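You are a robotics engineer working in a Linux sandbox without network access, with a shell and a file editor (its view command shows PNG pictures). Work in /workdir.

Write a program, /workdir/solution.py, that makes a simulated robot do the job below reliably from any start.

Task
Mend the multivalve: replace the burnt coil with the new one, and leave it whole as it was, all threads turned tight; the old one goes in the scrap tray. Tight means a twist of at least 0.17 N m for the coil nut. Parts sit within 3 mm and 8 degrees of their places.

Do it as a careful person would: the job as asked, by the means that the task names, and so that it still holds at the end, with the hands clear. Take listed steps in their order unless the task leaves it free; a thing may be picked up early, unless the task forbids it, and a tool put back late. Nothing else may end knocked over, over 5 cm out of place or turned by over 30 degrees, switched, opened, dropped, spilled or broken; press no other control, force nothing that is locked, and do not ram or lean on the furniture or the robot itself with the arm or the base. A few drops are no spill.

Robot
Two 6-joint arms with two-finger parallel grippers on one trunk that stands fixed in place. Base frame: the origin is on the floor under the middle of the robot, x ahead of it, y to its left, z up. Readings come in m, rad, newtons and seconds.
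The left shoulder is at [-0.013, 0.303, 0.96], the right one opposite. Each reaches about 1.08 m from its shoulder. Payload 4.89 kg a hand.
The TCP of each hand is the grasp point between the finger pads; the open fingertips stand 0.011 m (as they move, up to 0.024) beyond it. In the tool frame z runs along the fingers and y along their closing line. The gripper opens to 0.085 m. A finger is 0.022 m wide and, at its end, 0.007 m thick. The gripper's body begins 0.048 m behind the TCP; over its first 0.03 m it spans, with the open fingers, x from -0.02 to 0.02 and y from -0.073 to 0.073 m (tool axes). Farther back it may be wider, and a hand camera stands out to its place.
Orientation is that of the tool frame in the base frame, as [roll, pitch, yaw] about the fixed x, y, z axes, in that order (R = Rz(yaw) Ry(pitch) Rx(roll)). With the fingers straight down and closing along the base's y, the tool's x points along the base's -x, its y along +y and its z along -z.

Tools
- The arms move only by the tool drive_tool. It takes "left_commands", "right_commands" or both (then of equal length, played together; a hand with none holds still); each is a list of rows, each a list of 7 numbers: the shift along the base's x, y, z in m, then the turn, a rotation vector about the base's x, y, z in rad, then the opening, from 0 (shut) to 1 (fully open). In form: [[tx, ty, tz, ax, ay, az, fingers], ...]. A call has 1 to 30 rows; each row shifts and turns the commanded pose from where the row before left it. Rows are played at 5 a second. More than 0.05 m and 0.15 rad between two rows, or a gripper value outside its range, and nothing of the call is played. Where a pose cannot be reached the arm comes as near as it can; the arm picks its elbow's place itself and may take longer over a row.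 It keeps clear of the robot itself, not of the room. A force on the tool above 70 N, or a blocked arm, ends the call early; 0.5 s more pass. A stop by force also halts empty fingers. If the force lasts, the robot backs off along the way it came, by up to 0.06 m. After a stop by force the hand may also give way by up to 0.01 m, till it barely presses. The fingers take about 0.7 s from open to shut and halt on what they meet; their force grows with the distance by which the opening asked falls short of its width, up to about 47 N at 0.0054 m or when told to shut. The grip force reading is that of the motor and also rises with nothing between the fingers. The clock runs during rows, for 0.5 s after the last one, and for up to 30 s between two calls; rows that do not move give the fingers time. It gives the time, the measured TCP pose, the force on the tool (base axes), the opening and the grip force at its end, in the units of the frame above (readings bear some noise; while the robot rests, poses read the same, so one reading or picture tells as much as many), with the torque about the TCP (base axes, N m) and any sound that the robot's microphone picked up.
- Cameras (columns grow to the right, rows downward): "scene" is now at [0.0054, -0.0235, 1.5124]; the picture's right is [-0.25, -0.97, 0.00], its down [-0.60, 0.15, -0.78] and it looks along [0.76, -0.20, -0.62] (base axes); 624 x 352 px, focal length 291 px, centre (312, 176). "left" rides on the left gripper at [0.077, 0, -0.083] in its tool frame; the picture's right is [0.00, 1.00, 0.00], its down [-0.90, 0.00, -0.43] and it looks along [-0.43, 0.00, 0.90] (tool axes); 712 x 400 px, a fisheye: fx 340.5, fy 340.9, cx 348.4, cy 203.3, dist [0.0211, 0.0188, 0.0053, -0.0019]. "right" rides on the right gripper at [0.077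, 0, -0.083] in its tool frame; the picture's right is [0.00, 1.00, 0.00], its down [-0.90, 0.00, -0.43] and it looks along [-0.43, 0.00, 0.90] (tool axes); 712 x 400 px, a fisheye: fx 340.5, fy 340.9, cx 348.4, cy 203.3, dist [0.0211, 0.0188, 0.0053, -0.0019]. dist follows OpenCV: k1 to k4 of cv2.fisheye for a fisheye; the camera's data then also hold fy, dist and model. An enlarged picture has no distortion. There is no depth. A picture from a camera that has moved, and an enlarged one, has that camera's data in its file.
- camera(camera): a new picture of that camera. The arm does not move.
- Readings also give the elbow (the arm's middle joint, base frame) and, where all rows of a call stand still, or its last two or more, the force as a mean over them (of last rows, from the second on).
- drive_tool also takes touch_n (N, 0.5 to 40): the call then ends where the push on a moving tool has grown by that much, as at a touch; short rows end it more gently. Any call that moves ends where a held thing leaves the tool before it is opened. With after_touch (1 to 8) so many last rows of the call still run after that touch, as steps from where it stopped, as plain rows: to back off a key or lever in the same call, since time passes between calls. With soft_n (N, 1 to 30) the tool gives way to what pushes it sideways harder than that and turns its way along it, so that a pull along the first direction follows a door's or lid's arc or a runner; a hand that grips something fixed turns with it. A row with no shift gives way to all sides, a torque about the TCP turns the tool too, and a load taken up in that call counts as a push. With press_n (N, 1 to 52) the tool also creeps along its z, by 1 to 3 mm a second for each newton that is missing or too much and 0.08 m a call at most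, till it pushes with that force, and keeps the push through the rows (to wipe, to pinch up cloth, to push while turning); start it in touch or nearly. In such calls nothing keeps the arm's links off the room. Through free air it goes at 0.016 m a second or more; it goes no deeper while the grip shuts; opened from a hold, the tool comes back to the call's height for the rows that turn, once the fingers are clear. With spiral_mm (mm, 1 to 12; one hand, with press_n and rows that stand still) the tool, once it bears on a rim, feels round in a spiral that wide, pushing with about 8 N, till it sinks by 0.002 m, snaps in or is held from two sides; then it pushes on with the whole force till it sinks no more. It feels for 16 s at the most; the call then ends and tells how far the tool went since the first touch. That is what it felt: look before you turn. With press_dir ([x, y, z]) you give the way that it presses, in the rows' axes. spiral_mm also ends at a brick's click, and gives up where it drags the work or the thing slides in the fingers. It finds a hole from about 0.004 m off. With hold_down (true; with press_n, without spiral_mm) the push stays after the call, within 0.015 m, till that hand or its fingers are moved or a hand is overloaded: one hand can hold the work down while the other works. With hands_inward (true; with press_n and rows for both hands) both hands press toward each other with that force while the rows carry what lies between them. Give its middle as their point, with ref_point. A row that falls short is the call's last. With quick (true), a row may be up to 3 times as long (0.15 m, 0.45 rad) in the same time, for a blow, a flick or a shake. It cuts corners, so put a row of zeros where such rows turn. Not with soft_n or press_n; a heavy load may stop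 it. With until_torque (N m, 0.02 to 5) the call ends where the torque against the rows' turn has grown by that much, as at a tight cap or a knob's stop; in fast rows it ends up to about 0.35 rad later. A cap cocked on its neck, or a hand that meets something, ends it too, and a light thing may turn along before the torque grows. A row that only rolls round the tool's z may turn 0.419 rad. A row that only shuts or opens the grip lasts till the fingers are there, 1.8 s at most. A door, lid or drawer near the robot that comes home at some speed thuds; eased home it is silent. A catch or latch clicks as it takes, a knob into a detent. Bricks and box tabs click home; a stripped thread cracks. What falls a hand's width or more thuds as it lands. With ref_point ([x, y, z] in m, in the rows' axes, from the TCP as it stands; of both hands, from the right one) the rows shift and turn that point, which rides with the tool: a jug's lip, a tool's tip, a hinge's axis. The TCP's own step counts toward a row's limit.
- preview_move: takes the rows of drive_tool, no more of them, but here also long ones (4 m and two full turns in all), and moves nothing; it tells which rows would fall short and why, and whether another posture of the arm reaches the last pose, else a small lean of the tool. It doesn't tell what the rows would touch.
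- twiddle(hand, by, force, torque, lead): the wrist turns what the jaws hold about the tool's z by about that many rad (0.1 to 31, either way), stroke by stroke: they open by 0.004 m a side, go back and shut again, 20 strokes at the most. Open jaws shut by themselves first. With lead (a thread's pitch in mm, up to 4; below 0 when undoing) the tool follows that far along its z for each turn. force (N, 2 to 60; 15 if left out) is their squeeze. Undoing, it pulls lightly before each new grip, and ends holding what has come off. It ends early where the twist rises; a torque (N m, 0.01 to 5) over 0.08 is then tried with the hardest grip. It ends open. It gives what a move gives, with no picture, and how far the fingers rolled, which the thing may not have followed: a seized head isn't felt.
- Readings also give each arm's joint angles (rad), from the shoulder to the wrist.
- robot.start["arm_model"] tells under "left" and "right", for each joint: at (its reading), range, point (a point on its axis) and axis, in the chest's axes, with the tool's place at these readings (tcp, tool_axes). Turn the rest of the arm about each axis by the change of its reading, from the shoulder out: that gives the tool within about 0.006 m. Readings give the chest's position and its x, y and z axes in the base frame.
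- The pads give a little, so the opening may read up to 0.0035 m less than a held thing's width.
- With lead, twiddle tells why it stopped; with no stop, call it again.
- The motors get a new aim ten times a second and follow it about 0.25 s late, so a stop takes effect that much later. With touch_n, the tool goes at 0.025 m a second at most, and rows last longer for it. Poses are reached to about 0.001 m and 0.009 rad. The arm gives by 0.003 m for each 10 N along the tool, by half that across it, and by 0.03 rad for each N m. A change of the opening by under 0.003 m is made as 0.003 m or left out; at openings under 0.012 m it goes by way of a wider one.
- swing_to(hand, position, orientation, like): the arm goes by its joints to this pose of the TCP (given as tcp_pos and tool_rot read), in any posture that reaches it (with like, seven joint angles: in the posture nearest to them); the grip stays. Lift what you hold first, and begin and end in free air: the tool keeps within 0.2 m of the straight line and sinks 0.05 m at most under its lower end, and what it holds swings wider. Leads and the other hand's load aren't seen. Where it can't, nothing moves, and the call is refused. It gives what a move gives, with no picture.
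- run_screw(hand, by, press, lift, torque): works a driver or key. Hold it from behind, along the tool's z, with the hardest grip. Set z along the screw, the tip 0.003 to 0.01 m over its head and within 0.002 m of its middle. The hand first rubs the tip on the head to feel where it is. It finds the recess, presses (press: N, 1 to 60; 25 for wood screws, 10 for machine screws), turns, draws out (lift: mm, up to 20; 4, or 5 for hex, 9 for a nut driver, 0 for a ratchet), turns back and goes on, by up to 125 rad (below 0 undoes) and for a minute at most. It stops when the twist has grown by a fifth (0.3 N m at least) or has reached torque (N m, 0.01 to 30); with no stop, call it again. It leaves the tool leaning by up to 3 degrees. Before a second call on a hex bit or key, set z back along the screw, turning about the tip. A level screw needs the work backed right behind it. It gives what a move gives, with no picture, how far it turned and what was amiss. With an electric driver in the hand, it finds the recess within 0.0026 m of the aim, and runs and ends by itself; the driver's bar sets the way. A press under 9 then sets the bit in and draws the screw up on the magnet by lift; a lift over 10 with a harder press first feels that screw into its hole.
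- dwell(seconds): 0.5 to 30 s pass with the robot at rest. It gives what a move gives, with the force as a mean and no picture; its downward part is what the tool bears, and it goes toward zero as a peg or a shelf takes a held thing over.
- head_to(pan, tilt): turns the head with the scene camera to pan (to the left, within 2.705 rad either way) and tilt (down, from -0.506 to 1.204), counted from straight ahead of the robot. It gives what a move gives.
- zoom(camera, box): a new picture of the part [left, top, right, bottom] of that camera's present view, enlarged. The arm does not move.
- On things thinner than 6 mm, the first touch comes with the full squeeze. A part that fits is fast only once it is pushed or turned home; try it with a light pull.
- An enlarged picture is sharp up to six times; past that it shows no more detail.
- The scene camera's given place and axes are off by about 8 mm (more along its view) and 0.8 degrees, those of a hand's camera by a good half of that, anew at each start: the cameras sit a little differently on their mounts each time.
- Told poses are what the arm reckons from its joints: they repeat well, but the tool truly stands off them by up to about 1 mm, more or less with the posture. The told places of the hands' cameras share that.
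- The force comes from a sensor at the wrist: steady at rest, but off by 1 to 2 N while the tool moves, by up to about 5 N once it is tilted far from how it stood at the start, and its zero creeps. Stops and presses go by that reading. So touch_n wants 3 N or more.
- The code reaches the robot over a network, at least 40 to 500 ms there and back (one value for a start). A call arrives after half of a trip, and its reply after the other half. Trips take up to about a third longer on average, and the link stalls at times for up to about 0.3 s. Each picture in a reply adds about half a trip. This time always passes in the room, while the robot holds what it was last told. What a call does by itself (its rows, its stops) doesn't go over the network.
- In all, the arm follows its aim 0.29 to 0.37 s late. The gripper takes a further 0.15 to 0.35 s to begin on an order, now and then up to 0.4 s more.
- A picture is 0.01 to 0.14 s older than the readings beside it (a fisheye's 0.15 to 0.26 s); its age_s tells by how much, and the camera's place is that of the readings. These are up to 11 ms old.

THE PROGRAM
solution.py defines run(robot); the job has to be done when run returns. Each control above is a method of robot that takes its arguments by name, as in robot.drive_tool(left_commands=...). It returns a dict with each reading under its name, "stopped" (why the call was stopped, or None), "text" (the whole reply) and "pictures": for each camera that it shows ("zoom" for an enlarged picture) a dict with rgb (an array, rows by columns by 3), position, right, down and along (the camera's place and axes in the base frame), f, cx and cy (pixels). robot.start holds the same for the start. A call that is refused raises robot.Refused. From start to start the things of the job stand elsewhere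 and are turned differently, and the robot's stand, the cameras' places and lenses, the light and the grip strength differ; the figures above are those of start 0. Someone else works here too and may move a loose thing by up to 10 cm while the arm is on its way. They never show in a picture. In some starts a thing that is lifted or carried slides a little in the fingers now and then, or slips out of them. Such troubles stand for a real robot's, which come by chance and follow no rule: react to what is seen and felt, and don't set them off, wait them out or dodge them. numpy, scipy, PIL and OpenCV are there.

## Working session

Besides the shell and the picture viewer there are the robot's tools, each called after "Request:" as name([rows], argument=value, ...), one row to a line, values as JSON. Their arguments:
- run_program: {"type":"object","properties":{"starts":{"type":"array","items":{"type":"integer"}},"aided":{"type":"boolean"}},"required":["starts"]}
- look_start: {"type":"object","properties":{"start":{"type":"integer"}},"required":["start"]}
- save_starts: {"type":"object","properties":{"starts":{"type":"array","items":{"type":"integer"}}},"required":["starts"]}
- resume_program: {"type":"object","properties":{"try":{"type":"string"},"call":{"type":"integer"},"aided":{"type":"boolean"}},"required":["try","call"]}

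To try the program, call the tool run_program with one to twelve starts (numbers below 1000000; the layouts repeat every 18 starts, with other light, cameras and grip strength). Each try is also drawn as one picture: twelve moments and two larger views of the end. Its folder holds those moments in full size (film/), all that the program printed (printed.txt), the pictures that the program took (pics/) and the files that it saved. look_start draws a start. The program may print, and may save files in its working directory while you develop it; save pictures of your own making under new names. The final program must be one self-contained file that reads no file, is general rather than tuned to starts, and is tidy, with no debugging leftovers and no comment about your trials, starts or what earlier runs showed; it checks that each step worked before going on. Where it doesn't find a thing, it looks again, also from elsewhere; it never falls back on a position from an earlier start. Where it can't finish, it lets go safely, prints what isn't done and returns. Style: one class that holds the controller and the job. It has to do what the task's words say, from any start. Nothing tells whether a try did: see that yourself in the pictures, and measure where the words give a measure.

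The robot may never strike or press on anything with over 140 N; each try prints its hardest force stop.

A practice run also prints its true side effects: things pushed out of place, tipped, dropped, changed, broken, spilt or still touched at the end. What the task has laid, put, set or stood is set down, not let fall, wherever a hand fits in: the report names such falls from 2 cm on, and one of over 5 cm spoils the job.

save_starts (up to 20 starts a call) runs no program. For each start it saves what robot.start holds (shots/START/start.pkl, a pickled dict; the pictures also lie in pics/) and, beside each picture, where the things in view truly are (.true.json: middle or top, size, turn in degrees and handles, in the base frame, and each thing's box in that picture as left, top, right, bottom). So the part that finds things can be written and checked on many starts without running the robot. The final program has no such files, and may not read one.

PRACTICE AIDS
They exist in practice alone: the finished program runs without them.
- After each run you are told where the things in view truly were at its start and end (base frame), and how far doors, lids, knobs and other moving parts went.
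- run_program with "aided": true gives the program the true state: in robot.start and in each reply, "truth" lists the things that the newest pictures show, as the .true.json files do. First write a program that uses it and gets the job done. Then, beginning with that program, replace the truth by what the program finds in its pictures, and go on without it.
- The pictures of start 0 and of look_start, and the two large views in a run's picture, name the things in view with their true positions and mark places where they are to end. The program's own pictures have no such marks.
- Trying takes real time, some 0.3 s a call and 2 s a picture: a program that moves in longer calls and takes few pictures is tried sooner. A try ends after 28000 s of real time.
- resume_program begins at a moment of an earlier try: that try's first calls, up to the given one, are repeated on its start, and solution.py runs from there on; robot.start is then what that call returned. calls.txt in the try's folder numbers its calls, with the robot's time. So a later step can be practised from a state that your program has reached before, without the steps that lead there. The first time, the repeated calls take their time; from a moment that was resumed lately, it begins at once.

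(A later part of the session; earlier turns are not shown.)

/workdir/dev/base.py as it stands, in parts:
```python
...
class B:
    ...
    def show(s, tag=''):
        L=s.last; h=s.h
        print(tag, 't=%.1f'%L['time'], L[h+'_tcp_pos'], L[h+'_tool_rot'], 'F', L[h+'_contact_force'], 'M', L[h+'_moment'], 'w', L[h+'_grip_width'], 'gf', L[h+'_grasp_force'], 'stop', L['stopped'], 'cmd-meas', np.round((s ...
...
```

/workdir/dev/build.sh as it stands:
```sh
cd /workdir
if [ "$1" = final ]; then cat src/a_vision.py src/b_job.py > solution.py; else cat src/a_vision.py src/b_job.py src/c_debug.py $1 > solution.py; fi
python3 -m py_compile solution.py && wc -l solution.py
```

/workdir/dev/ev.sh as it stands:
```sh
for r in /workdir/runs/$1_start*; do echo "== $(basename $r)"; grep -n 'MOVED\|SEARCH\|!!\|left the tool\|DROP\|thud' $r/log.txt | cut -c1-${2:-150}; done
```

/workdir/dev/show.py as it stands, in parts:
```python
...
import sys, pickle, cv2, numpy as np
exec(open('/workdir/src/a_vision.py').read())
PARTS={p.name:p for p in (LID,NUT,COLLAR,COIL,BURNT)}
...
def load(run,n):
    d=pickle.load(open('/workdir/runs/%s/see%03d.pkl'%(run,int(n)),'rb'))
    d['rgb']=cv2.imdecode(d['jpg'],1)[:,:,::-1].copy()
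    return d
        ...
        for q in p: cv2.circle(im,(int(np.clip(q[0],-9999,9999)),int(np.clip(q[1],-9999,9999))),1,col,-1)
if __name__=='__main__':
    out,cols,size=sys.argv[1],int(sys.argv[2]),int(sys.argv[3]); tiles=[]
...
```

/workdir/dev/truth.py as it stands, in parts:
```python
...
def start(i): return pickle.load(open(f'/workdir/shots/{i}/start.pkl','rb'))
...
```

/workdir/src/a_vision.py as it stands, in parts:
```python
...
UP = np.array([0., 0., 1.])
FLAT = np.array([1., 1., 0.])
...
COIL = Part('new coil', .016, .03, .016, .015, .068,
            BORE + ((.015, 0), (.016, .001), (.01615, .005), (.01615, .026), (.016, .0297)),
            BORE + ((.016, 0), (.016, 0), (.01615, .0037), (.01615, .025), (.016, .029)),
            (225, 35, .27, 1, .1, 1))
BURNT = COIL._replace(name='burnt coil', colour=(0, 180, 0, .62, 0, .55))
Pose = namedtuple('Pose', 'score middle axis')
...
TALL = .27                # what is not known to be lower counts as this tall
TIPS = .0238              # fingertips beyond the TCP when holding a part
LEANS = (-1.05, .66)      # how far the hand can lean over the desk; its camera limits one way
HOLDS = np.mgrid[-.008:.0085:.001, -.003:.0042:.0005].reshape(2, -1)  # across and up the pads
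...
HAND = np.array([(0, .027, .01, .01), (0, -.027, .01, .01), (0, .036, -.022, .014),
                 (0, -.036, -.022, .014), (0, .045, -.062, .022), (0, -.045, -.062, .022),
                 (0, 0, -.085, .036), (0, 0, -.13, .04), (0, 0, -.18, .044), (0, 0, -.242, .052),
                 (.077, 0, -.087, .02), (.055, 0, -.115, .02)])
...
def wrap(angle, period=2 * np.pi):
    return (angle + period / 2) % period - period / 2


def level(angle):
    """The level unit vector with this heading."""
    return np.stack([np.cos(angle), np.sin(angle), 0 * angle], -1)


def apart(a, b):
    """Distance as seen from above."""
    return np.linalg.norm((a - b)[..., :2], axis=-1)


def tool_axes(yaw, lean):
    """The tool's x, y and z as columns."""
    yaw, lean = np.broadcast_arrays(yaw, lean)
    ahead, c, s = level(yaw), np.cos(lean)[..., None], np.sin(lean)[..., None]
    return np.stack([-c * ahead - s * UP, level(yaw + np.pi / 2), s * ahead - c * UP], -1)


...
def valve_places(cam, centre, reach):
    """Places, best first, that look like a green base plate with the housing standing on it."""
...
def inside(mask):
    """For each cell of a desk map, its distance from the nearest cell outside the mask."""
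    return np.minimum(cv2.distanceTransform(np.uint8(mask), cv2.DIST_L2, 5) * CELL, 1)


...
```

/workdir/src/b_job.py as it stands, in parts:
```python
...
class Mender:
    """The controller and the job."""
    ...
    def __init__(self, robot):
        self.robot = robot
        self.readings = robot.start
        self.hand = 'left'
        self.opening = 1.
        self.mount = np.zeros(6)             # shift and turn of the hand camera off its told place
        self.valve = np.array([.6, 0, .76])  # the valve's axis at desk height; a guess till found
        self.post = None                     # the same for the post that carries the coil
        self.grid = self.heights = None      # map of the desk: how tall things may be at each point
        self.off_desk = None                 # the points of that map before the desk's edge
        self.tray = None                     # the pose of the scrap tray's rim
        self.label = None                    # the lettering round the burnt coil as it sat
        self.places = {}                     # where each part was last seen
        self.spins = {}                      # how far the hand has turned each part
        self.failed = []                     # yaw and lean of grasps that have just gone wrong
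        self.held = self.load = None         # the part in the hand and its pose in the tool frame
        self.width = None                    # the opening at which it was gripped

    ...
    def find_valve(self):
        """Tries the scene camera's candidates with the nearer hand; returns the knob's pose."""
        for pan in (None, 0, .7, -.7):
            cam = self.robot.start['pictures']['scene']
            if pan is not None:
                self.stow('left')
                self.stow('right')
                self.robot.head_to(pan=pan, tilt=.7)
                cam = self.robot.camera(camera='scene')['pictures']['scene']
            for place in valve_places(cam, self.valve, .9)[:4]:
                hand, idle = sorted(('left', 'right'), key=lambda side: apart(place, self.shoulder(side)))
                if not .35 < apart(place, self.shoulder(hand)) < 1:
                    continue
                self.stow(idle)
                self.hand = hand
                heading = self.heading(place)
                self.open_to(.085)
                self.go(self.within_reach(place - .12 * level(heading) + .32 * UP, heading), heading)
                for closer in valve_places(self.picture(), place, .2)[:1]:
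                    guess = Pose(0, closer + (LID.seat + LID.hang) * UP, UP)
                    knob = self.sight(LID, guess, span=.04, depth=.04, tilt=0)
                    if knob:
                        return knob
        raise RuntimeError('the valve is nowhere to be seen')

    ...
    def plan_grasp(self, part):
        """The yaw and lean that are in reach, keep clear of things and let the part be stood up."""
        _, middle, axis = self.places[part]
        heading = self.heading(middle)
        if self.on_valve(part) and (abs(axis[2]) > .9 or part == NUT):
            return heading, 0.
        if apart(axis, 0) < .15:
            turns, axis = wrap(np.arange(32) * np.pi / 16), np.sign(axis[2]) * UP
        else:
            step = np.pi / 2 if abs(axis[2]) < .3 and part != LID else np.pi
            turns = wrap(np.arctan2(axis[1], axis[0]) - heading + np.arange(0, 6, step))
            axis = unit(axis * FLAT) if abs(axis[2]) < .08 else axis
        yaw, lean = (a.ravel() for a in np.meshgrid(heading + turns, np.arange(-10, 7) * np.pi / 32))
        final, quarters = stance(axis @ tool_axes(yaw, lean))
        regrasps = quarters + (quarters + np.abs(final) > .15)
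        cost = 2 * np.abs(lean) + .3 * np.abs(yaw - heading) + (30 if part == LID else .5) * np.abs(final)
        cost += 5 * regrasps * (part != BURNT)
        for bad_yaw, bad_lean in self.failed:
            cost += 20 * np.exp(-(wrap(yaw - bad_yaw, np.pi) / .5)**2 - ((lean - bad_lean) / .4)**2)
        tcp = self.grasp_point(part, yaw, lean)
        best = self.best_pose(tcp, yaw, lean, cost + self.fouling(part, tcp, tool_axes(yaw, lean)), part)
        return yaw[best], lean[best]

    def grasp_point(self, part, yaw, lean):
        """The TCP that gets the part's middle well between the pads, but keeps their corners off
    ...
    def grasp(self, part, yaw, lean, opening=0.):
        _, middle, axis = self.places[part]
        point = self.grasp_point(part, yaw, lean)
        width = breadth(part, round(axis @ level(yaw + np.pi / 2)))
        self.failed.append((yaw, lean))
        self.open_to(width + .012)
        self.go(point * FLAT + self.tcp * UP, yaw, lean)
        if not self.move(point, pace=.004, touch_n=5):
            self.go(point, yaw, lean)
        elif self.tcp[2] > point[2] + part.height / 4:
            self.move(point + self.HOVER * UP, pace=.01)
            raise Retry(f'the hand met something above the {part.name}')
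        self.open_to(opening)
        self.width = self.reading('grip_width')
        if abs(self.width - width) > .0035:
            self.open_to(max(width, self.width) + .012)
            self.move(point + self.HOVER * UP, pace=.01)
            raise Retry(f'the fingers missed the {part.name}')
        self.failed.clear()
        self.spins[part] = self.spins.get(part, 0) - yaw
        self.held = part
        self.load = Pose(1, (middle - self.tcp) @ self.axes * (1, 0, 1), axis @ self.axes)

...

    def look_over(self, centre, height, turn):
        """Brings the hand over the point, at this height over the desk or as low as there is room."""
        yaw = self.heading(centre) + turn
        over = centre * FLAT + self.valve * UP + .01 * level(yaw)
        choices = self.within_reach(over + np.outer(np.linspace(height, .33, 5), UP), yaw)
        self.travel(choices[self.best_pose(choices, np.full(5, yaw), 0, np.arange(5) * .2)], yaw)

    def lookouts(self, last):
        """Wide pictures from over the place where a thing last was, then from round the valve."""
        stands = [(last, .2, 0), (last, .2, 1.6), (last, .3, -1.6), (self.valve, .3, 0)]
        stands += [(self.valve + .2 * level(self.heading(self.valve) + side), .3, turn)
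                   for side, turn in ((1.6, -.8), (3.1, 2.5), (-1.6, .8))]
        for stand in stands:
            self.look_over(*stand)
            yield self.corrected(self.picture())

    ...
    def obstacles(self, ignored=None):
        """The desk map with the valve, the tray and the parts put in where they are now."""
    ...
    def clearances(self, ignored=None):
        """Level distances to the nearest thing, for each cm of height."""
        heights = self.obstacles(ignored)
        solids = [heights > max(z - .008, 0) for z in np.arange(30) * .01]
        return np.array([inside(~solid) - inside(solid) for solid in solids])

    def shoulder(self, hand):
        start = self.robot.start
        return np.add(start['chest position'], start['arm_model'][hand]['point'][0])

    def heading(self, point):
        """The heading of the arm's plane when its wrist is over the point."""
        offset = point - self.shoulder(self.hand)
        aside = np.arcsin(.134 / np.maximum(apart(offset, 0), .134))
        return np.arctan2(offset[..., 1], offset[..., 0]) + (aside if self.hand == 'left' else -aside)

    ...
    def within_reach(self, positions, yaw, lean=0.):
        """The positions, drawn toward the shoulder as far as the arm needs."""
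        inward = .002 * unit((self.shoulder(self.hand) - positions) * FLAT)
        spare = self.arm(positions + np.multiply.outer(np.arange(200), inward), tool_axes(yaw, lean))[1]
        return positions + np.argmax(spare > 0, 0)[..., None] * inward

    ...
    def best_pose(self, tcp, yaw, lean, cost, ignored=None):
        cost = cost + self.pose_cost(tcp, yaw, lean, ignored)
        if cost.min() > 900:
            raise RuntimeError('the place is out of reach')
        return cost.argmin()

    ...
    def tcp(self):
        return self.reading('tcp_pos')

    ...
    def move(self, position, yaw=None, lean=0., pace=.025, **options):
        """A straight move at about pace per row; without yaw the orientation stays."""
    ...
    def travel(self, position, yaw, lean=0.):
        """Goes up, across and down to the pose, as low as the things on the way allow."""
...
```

View /tmp/a.png

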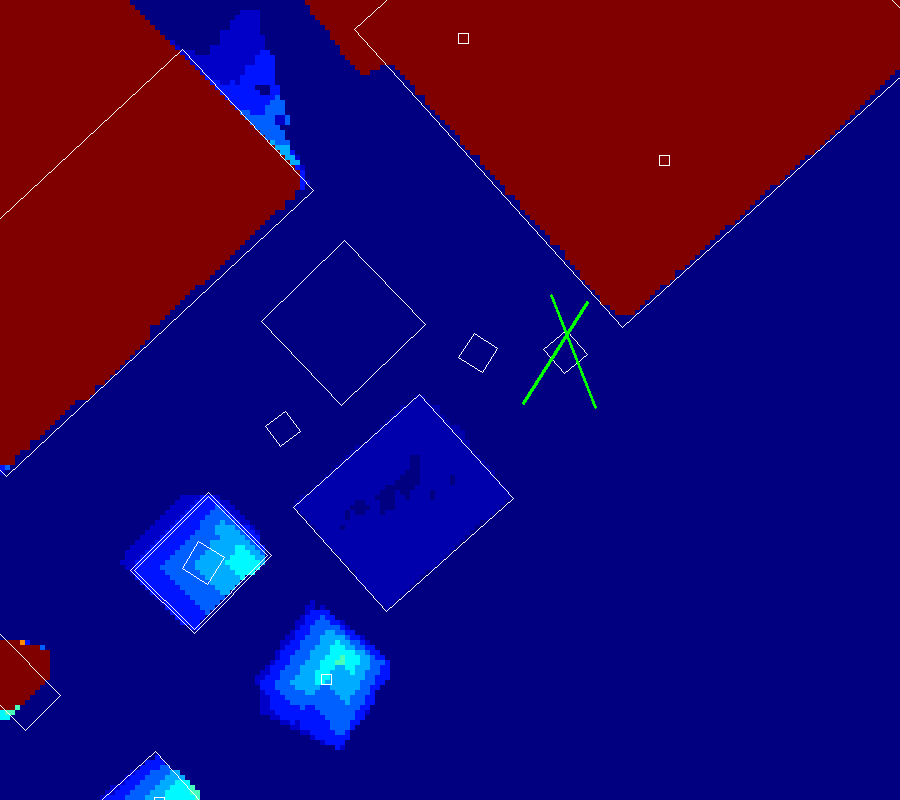

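```bash
cd /workdir && grep LABEL runs/024_*/log.txt; sh dev/ev.sh 024 | grep -v "!!\|SEARCH new"; grep -n "see#.* lid" runs/024_start42/log.txt | cut -c1-160; sed -n '/^FIT lid/,$p' runs/024_start42/log.txt | cut -c1-150 | head -40
```

```text
runs/024_start41/log.txt:NOTE_LABEL  t=246
runs/024_start42/log.txt:NOTE_LABEL  t=260
runs/024_start42/log.txt:MATCH_LABEL  t=429
runs/024_start42/log.txt:  LABEL turn 57 likeness 0.76 true 57
runs/024_start42/log.txt:  LABEL turn 0 likeness 0.84 true 0
runs/024_start43/log.txt:NOTE_LABEL  t=293
runs/024_start43/log.txt:MATCH_LABEL  t=429
runs/024_start43/log.txt:  LABEL turn -23 likeness 0.77 true -22
runs/024_start43/log.txt:  LABEL turn -1 likeness 0.84 true -1
runs/024_start44/log.txt:NOTE_LABEL  t=324
runs/024_start44/log.txt:MATCH_LABEL  t=458
runs/024_start44/log.txt:  LABEL turn 8 likeness 0.77 true 8
runs/024_start44/log.txt:  LABEL turn 0 likeness 0.78 true 0
runs/024_start45/log.txt:NOTE_LABEL  t=317
runs/024_start45/log.txt:MATCH_LABEL  t=472
runs/024_start45/log.txt:  LABEL turn -123 likeness 0.70 true -123
runs/024_start45/log.txt:  LABEL turn 1 likeness 0.80 true 1
runs/024_start46/log.txt:NOTE_LABEL  t=271
runs/024_start46/log.txt:MATCH_LABEL  t=406
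runs/024_start46/log.txt:  LABEL turn -128 likeness 0.63 true -128
runs/024_start46/log.txt:  LABEL turn 0 likeness 0.75 true 0
== 024_start41
232:  MOVED coil [0.85, 0.163, 0.784] -> [0.916, 0.211, 0.784] tilt 0
== 024_start42
452:  MOVED housing lid [0.954, 0.432, 0.793] -> [1.009, 0.41, 0.793] tilt 0
454:SEARCH lid t=719
== 024_start43
253:  MOVED coil [0.78, -0.442, 0.772] -> [0.704, -0.406, 0.772] tilt 0
== 024_start44
== 024_start45
== 024_start46
329:      STOP stopped in row 7 (left hand): the held thing left the tool; the commanded pose is now the measured one 
331:SEARCH nut t=532
5:    see#2 lid 0.47 [893.8 277.3 887.7] d [-6.2 -2.7 -6.5] ax [0.000 0.000 1.000] ERR [-0.2 -3.7 0.7] tilt 0 yaw -41.0 0.4s
7:    see#3 lid 0.50 [891.9 277.1 888.3] d [-1.9 -0.2 0.7] ax [0.000 0.000 1.000] ERR [-2.1 -3.9 1.3] tilt 0 yaw -41.0 0.3s
10:    see#5 lid 0.47 [896.3 277.0 886.6] d [2.5 -0.3 -1.0] ax [0.000 0.000 1.000] ERR [2.3 -4.0 -0.4] tilt 0 yaw -41.0 0.3s
13:    see#7 lid 0.43 [890.9 281.3 886.4] d [-2.9 4.0 -1.3] ax [0.000 0.000 1.000] ERR [-3.1 0.3 -0.6] tilt 0 yaw -41.0 0.4s
16:    see#9 lid 0.43 [896.3 283.8 886.0] d [2.5 6.5 -1.7] ax [0.000 0.000 1.000] ERR [2.3 2.8 -1.0] tilt 0 yaw -41.0 0.4s
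19:    see#11 lid 0.41 [895.2 279.7 886.4] d [1.3 2.4 -1.3] ax [0.000 0.000 1.000] ERR [1.2 -1.3 -0.6] tilt 0 yaw -41.0 0.4s
42:    see#14 lid 0.47 [893.9 282.2 886.4] d [0.1 0.0 -0.0] ax [0.012 -0.000 1.000] ERR [-0.1 1.2 -0.6] tilt 0 yaw -41.0 0.3s
52:    see#15 lid 0.48 [953.3 431.7 868.0] d [-0.2 -0.4 0.3] ax [0.007 0.002 1.000] ERR [0.3 0.7 0.0] tilt 0 yaw -31.0 0.2s
63:    see#16 lid 0.48 [953.6 433.0 824.5] d [-0.1 0.3 -0.0] ax [0.011 0.005 1.000] ERR [-0.4 1.0 -0.5] tilt 0 yaw -31.0 0.2s
453:    see#70 lid 0.13 [975.8 444.0 814.5] d [22.2 11.0 -10.0] ax [0.101 0.046 0.994] ERR [-33.2 34.0 -10.5] tilt 0 yaw -32.0 0.3s
458:    see#72 lid 0.17 [796.2 638.7 823.9] d [-13.4 9.7 -0.6] ax [0.852 0.477 0.215] ERR [-212.8 228.7 -1.1] tilt 0 yaw -32.0 0.3s
459:    see#73 lid 0.18 [1097.0 239.8 814.8] d [-0.6 -1.2 -9.7] ax [0.452 -0.392 0.801] ERR [88.0 -170.2 -10.2] tilt 0 yaw -32.0 0.3s
460:    see#74 lid 0.38 [917.1 274.8 813.5] d [3.5 -8.2 -11.0] ax [0.035 -0.100 0.994] ERR [-91.9 -135.2 -11.5] tilt 0 yaw -32.0 0.4s
461:    see#75 lid 0.45 [1008.5 411.4 825.4] d [0.9 0.4 0.9] ax [0.014 -0.002 1.000] ERR [-0.5 1.4 0.4] tilt 0 yaw -32.0 0.3s
464:    see#76 lid 0.49 [1008.7 411.1 824.0] d [0.2 -0.3 -1.4] ax [0.011 0.009 1.000] ERR [-0.3 1.1 -1.0] tilt 0 yaw -32.0 0.2s
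470:    see#77 lid 0.49 [1009.1 411.1 824.7] d [0.3 -0.0 0.7] ax [0.013 -0.003 1.000] ERR [0.1 1.1 -0.3] tilt 0 yaw -32.0 0.3s
477:    see#78 lid 0.41 [1008.8 411.2 849.5] d [-0.3 0.1 0.2] ax [0.012 -0.004 1.000] ERR [-0.2 1.2 0.5] tilt 0 yaw -32.0 0.3s
480:    see#79 lid 0.40 [954.2 477.5 867.9] d [0.3 0.0 0.0] ax [-0.020 -0.003 1.000] ERR [-0.8 0.5 -0.1] tilt 1 yaw 42.0 0.2s
490:    see#80 lid 0.47 [954.0 477.3 824.9] d [0.3 -0.1 -0.2] ax [0.007 0.013 1.000] ERR [-0.0 1.3 -0.1] tilt 0 yaw 41.0 0.2s
499:    see#81 lid 0.43 [953.7 477.4 824.6] d [-0.3 0.2 -0.3] ax [-0.005 -0.013 1.000] ERR [-0.3 1.4 -0.4] tilt 0 yaw 41.0 0.3s
511:    see#82 lid 0.45 [893.4 282.2 960.2] d [-0.1 -0.1 -0.5] ax [0.006 -0.001 1.000] ERR [0.4 1.2 -0.8] tilt 1 yaw -23.0 0.2s
524:    see#83 lid 0.52 [893.7 282.1 886.4] d [0.0 0.0 0.4] ax [-0.006 -0.007 1.000] ERR [-0.3 1.1 -0.6] tilt 0 yaw -23.0 0.2s
FIT lid t=709
PLAN_GRASP lid t=709
  yaw-heading 0.00 lean 0.00
      712.8 n10 [68.7 139.1 0.0] at [949.6 432.4 925.2] [0.171 -0.002] F [0.3 -0.7 -0.1] Mz 0.00 w 40.8 g 0 
      715.4 n9 [4.0 0.6 -40.9] at [952.6 432.8 884.8] [0.170 -0.002] F [-0.2 0.0 0.2] Mz 0.03 w 40.8 g 0 {'touch_n': 8}
      716.6 n2 [1.0 0.2 -0.5] at [954.0 433.4 883.9] [0.161 -0.000] F [-0.5 0.3 0.1] Mz 0.01 w 40.8 g 0 
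      717.9 n2 [-0.4 -0.4 0.4] at [954.1 433.4 885.1] [0.172 -0.000] F [-0.2 0.5 0.6] Mz 0.01 w 40.8 g 0 
      719.3 n2 [0.0 0.0 0.0] at [954.0 433.2 884.1] [0.172 0.000] F [0.1 0.5 0.5] Mz 0.02 w 45.6 g 0 
  MOVED housing lid [0.954, 0.432, 0.793] -> [1.009, 0.41, 0.793] tilt 0
    see#70 lid 0.13 [975.8 444.0 814.5] d [22.2 11.0 -10.0] ax [0.101 0.046 0.994] ERR [-33.2 34.0 -10.5] tilt 0 yaw -32.0 0.3s
SEARCH lid t=719
      721.5 n4 [-12.0 -0.2 68.2] at [942.1 433.0 952.9] [0.172 0.000] F [-0.2 -0.1 0.4] Mz 0.00 w 45.6 g 0 
      722.7 n2 [1.4 1.3 -0.6] at [943.3 434.4 952.6] [0.161 0.002] F [-0.7 -0.5 0.7] Mz 0.02 w 45.6 g 0 
    wide#71
    see#72 lid 0.17 [796.2 638.7 823.9] d [-13.4 9.7 -0.6] ax [0.852 0.477 0.215] ERR [-212.8 228.7 -1.1] tilt 0 yaw -32.0 0.3s
    see#73 lid 0.18 [1097.0 239.8 814.8] d [-0.6 -1.2 -9.7] ax [0.452 -0.392 0.801] ERR [88.0 -170.2 -10.2] tilt 0 yaw -32.0 0.3s
    see#74 lid 0.38 [917.1 274.8 813.5] d [3.5 -8.2 -11.0] ax [0.035 -0.100 0.994] ERR [-91.9 -135.2 -11.5] tilt 0 yaw -32.0 0.4s
    see#75 lid 0.45 [1008.5 411.4 825.4] d [0.9 0.4 0.9] ax [0.014 -0.002 1.000] ERR [-0.5 1.4 0.4] tilt 0 yaw -32.0 0.3s
      734.2 n14 [-1.5 -13.6 0.0] at [941.5 420.9 952.2] [1.232 -0.000] F [0.3 -0.2 0.2] Mz 0.01 w 45.6 g 0 
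      736.2 n6 [8.3 -0.1 -26.8] at [950.3 420.7 925.2] [1.231 0.000] F [0.4 -0.4 0.3] Mz 0.03 w 45.6 g 0 {'touch_n': 8}
    see#76 lid 0.49 [1008.7 411.1 824.0] d [0.2 -0.3 -1.4] ax [0.011 0.009 1.000] ERR [-0.3 1.1 -1.0] tilt 0 yaw -32.0 0.2s
PLAN_GRASP lid t=736
  yaw-heading 0.00 lean 0.20
      740.9 n16 [50.6 -10.1 0.0] at [1000.6 410.9 924.9] [0.139 0.196] F [0.0 -0.3 -0.1] Mz 0.00 w 45.6 g 0 
      743.5 n9 [4.3 -0.3 -41.5] at [1004.7 411.4 884.1] [0.139 0.196] F [1.2 0.0 0.8] Mz 0.01 w 45.6 g 0 {'touch_n': 8}
      744.7 n2 [0.2 -0.8 -0.7] at [1005.2 410.4 883.1] [0.129 0.194] F [0.3 -0.4 0.1] Mz 0.02 w 45.6 g 0 
    see#77 lid 0.49 [1009.1 411.1 824.7] d [0.3 -0.0 0.7] ax [0.013 -0.003 1.000] ERR [0.1 1.1 -0.3] tilt 0 yaw -32.0 0.3s
GRASP lid t=745
      746.5 n2 [0.0 0.0 0.0] at [1005.3 410.4 883.2] [0.129 0.194] F [0.4 0.0 0.1] Mz 0.01 w 41.5 g 0 
      749.3 n10 [-0.1 0.2 -39.1] at [1005.1 410.7 844.3] [0.129 0.194] F [0.6 -0.1 1.2] Mz 0.00 w 41.5 g 0 {'touch_n': 5}
      751.1 n2 [0.0 0.0 0.0] at [1005.0 410.7 844.4] [0.129 0.194] F [0.0 0.3 1.3] Mz 0.01 w 29.6 g 42 
      753.4 n7 [0.0 0.0 25.0] at [1005.0 410.5 869.0] [0.129 0.194] F [0.5 -0.2 -1.4] Mz 0.00 w 29.6 g 42 
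PARK lid t=753
    see#78 lid 0.41 [1008.8 411.2 849.5] d [-0.3 0.1 0.2] ax [0.012 -0.004 1.000] ERR [-0.2 1.2 0.5] tilt 0 yaw -32.0 0.3s
      755.3 n2 [0.0 0.0 18.0] at [1005.1 410.6 887.2] [0.129 0.194] F [0.8 -0.7 -1.4] Mz 0.00 w 29.6 g 42 
      759.9 n19 [-51.9 62.6 -0.2] at [953.3 473.4 887.4] [1.416 0.209] F [0.5 -1.1 -0.7] Mz 0.04 w 29.6 g 42 
    see#79 lid 0.40 [954.2 477.5 867.9] d [0.3 0.0 0.0] ax [-0.020 -0.003 1.000] ERR [-0.8 0.5 -0.1] tilt 1 yaw 42.0 0.2s
      761.6 n2 [-0.3 -0.2 -8.4] at [952.7 473.2 878.5] [1.416 0.204] F [1.2 -0.3 -0.9] Mz 0.06 w 29.6 g 42 
LOWER  t=762
      763.6 n6 [0.0 0.0 -29.0] at [952.7 473.2 850.0] [1.416 0.204] F [0.7 -0.1 -1.0] Mz 0.04 w 29.6 g 42 {'touch_n': 5}
```

```bash
cd /workdir && python3 - <<'E'
p='src/b_job.py'; s=open(p).read()
def rep(a,b):
    global s
    assert s.count(a)==1,(a,s.count(a)); s=s.replace(a,b)
rep("""        self.valve = np.array([.6, 0, .76])  # the valve's axis at desk height; a guess till found
        self.post = None                     # the same for the post that carries the coil
""","""        self.valve = self.post = None        # the axes of the housing and of the coil, at desk height
""")
rep("""        self.tray = None                     # the pose""","""        self.berth = .03                     # how far what lies on tall things may jut out
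        self.tray = None                     # the pose""")
rep("valve_places(cam, self.valve, .9)","valve_places(cam, *WORKSPACE)")
rep("""        heights = self.obstacles(ignored)
        solids""","""        heights = self.obstacles(ignored)
        heights[inside(heights < TALL) < self.berth] = TALL
        solids""")
rep("""                self.failed.append((yaw, lean))
                self.move(route[-1])""","""                self.failed.append((yaw, lean))
                self.berth += .015
                self.move(route[-1])""")
rep("""        cost += 5 * regrasps * (part != BURNT)
""","""        cost += 5 * regrasps * (part != BURNT)
        cost += 2 * (np.abs(wrap(yaw - self.spins.get(part, 0) - self.heading(self.post))) > self.SWING)
""")
open(p,'w').write(s)
p='src/a_vision.py'; s=open(p).read()
rep("""LEANS = (""","""WORKSPACE = (np.array([.6, 0, .76]), .9)  # middle and reach of the desk-high area that is searched
LEANS = (""")
open(p,'w').write(s)
E
grep -n "self.valve" src/b_job.py | grep -n "withdraw\|\.32\|lower" 
```

```text
9:309:            self.lower(self.tcp[2] - self.valve[2], 4)
10:312:        clear = self.tcp * FLAT + max(self.tcp[2], self.valve[2] + .32) * UP
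```

```bash
cd /workdir && python3 - <<'E'
p='src/b_job.py'; s=open(p).read()
a="max(self.tcp[2], self.valve[2] + .32) * UP"
assert s.count(a)==1
s=s.replace(a,"max(self.tcp[2], self.shoulder(self.hand)[2] + .12) * UP")
open(p,'w').write(s)
E
ls shots | head -30 | tr '\n' ' '; ls runs | tr '\n' ' ' | tail -c 900; cat > /tmp/t.py <<'E'
import sys,glob; sys.argv=['x']
exec(open('/workdir/dev/show.py').read().split("if __name__")[0])
tiles=[]
for f in sorted(glob.glob('runs/02[234]*/map.pkl')):
    m=pickle.load(open(f,'rb')); H=m['heights'].copy()
    D=inside(H<TALL)<.03
    im=cv2.applyColorMap(np.uint8(H/.27*255),cv2.COLORMAP_JET); im[D&(H<TALL)]=(255,0,255)
    im=im[::-1,::-1].copy(); cv2.putText(im,f.split('/')[1],(3,235),0,.4,(255,255,255)); tiles.append(im)
while len(tiles)%5: tiles.append(tiles[0]*0)
cv2.imwrite('/tmp/a.png',np.vstack([np.hstack(tiles[i:i+5]) for i in range(0,len(tiles),5)]))
print(H.dtype, (H<TALL).all(), H.max())
E
python3 /tmp/t.py
```

```text
0 1 10 11 12 13 14 15 16 17 2 3 4 5 6 7 8 9 1 014_start12 014_start13 014_start14 014_start15 014_start16 014_start17 014_start2 014_start7 014_start8 014_start9 015_start1 015_start7 016_start10 016_start14 016_start17 016_start6 016_start7 016_start8 017_start0 017_start1 017_start2 017_start3 017_start4 017_start5 018_start18 018_start19 018_start20 018_start21 018_start22 018_start23 018_start24 018_start25 018_start26 018_start27 018_start28 018_start29 019_start22 019_start30 019_start31 019_start32 019_start33 019_start34 019_start35 019_start36 019_start37 019_start38 019_start39 019_start40 020_start36 021_start0 021_start11 021_start12 021_start13 021_start15 021_start16 021_start8 021_start9 022_start0 022_start1 022_start13 022_start15 022_start16 022_start2 022_start3 022_start7 023_start10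 023_start14 023_start15 023_start4 023_start5 023_start6 024_start41 024_start42 024_start43 024_start44 024_start45 024_start46 float32 False 0.27
```

View /tmp/a.png

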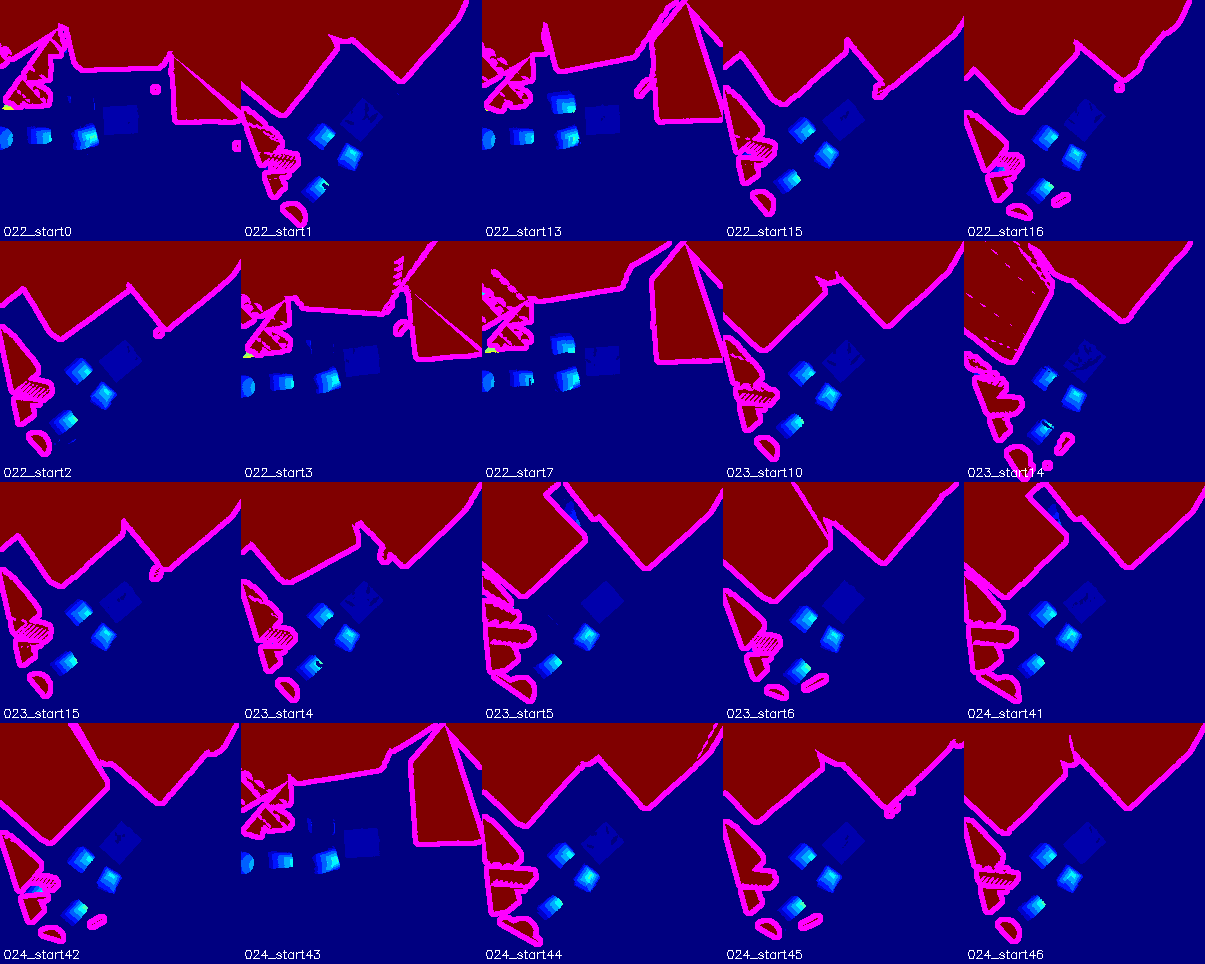

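```bash
cd /workdir && python3 - <<'E'
p='src/b_job.py'; s=open(p).read()
a="heights[inside(heights < TALL) < self.berth] = TALL"
assert s.count(a)==1
s=s.replace(a,"bulky = inside(heights >= TALL) > .012\n        heights[inside(~bulky) < .012 + self.berth] = TALL")
open(p,'w').write(s)
E
cat > dev/plan_test.py <<'E'
import sys,glob,pickle
exec(open('/workdir/src/a_vision.py').read()); exec(open('/workdir/src/b_job.py').read())
class R: pass
for berth in (-1,.03):
  res=[]
  for f in sorted(glob.glob('/workdir/runs/02[234]*/map.pkl')):
    run_=f.split('/')[-2]; n=int(run_.split('start')[1])%18
    m=pickle.load(open(f,'rb')); r=R(); r.start=pickle.load(open('/workdir/shots/%d/start.pkl'%n,'rb'))
    M=Mender(r); M.hand=m['hand']; M.valve=m['valve']; M.post=M.valve+(.0165,0,0); M.grid=m['grid']; M.heights=m['heights']; M.tray=Pose(*m['tray']); M.berth=berth
    T={}
    for g in sorted(glob.glob('/workdir/runs/%s/see01*.pkl'%run_)): T.update(pickle.load(open(g,'rb'))['truth'])
    if 'desk printer' not in T: continue
    P=T['desk printer']; y=np.radians(P['yaw']); A=np.stack([level(y),level(y+np.pi/2)],1)
    def dist(p): return np.linalg.norm(np.maximum(np.abs((p-P['centre'])@A)-np.array(P['size'][:2])/2,0),axis=-1)
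    c0=np.array(m['places']['new coil'][1]); rng=np.random.default_rng(n)
    for k in range(10):
        c=c0+(k>0)*rng.uniform(.05,.1)*level(rng.uniform(0,6.28))
        if dist(c)<.03 or apart(c,M.valve)<.11: continue
        M.places={COIL:Pose(1,c,UP)}
        yaw,lean=M.plan_grasp(COIL); tcp=M.grasp_point(COIL,yaw,lean); ax=tool_axes(yaw,lean)
        cs=tcp+HAND[:,:3]@ax.T
        gap=(dist(cs)-HAND[:,3])
        res.append((dist(c),gap.min(),lean,yaw-M.heading(c),k))
  res=np.array(sorted(res)); print('berth',berth,'unmoved with lean',np.sum((res[:,4]==0)&(res[:,2]!=0)),'of',np.sum(res[:,4]==0))
  for r in res[:22]: print('  d %.3f gap %.3f lean %.2f turn %.2f k%d'%tuple(r))
E
python3 dev/plan_test.py
```

```text
berth -1 unmoved with lean 4 of 11
  d 0.030 gap 0.018 lean 0.59 turn -0.39 k1
  d 0.031 gap 0.019 lean 0.59 turn -0.39 k1
  d 0.035 gap 0.008 lean 0.10 turn -0.39 k3
  d 0.037 gap 0.009 lean 0.10 turn -0.39 k9
  d 0.037 gap 0.011 lean 0.10 turn -0.59 k3
  d 0.038 gap 0.012 lean 0.10 turn 0.00 k4
  d 0.039 gap 0.013 lean 0.10 turn -0.59 k9
  d 0.041 gap 0.014 lean 0.10 turn 0.00 k4
  d 0.041 gap 0.014 lean 0.10 turn 0.00 k1
  d 0.041 gap 0.035 lean 0.59 turn -0.59 k0
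  d 0.045 gap 0.011 lean 0.10 turn 0.00 k8
  d 0.046 gap 0.024 lean 0.39 turn 0.00 k9
  d 0.057 gap 0.043 lean 0.59 turn -0.98 k0
  d 0.058 gap 0.043 lean 0.59 turn -0.98 k0
  d 0.064 gap 0.022 lean 0.20 turn 0.00 k7
  d 0.064 gap 0.022 lean 0.20 turn 0.00 k7
  d 0.065 gap 0.018 lean 0.10 turn 0.00 k3
  d 0.065 gap 0.019 lean 0.10 turn 0.00 k3
  d 0.070 gap 0.051 lean 0.59 turn -0.20 k3
  d 0.075 gap 0.061 lean 0.49 turn -0.39 k2
  d 0.075 gap 0.061 lean 0.39 turn -0.39 k2
  d 0.076 gap 0.021 lean 0.10 turn 0.00 k7
berth 0.03 unmoved with lean 6 of 11
  d 0.030 gap 0.018 lean 0.59 turn -0.39 k1
  d 0.031 gap 0.019 lean 0.59 turn -0.39 k1
  d 0.035 gap 0.024 lean 0.39 turn -0.20 k3
  d 0.037 gap 0.024 lean 0.49 turn -0.39 k9
  d 0.037 gap 0.032 lean 0.39 turn -0.39 k3
  d 0.038 gap 0.039 lean 0.39 turn 0.00 k4
  d 0.039 gap 0.031 lean 0.49 turn -0.59 k9
  d 0.041 gap 0.041 lean 0.39 turn 0.00 k4
  d 0.041 gap 0.035 lean 0.29 turn 0.00 k1
  d 0.041 gap 0.029 lean 0.59 turn -0.39 k0
  d 0.045 gap 0.040 lean 0.29 turn -0.98 k8
  d 0.046 gap 0.035 lean 0.49 turn -0.39 k9
  d 0.057 gap 0.043 lean 0.59 turn -0.98 k0
  d 0.058 gap 0.043 lean 0.59 turn -0.98 k0
  d 0.064 gap 0.048 lean 0.20 turn -0.59 k7
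  d 0.064 gap 0.048 lean 0.20 turn -0.59 k7
  d 0.065 gap 0.038 lean 0.10 turn -0.79 k3
  d 0.065 gap 0.039 lean 0.10 turn -0.79 k3
  d 0.070 gap 0.046 lean 0.59 turn 0.00 k3
  d 0.075 gap 0.061 lean 0.49 turn -0.39 k2
  d 0.075 gap 0.061 lean 0.39 turn -0.39 k2
  d 0.076 gap 0.047 lean 0.10 turn 0.59 k7
```

```bash
cd /workdir && python3 - <<'E'
p='src/b_job.py'; s=open(p).read()
i=s.index("    def look_over("); j=s.index("    def lookouts(")
s=s[:i]+'''    def look_over(self, centre, height, turn):
        """Points the hand down at the centre from this height; leaning or higher if room is short."""
        yaw = self.heading(centre) + turn
        far, lean = (a.ravel() for a in np.meshgrid(np.linspace(height, .33, 5), (0, -.25, .25, .5)))
        spot = centre * FLAT + self.valve * UP + .01 * level(yaw)
        tcp = self.within_reach(spot - far[:, None] * tool_axes(yaw, lean)[..., 2], yaw, lean)
        best = self.best_pose(tcp, yaw, lean, 10 * far + 2 * np.abs(lean))
        self.travel(tcp[best], yaw, lean[best])

'''+s[j:]
open(p,'w').write(s)
E
sh dev/build.sh; awk 'length>105 {print FILENAME": "FNR": "length}' src/a_vision.py src/b_job.py
```

```text
1293 solution.py
src/b_job.py: 110: 106
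src/b_job.py: 207: 108
src/b_job.py: 371: 106
src/b_job.py: 446: 112
src/b_job.py: 575: 106
src/b_job.py: 600: 106
src/b_job.py: 649: 109
src/b_job.py: 650: 107
src/b_job.py: 679: 109
src/b_job.py: 694: 113
src/b_job.py: 707: 113
src/b_job.py: 802: 111
```

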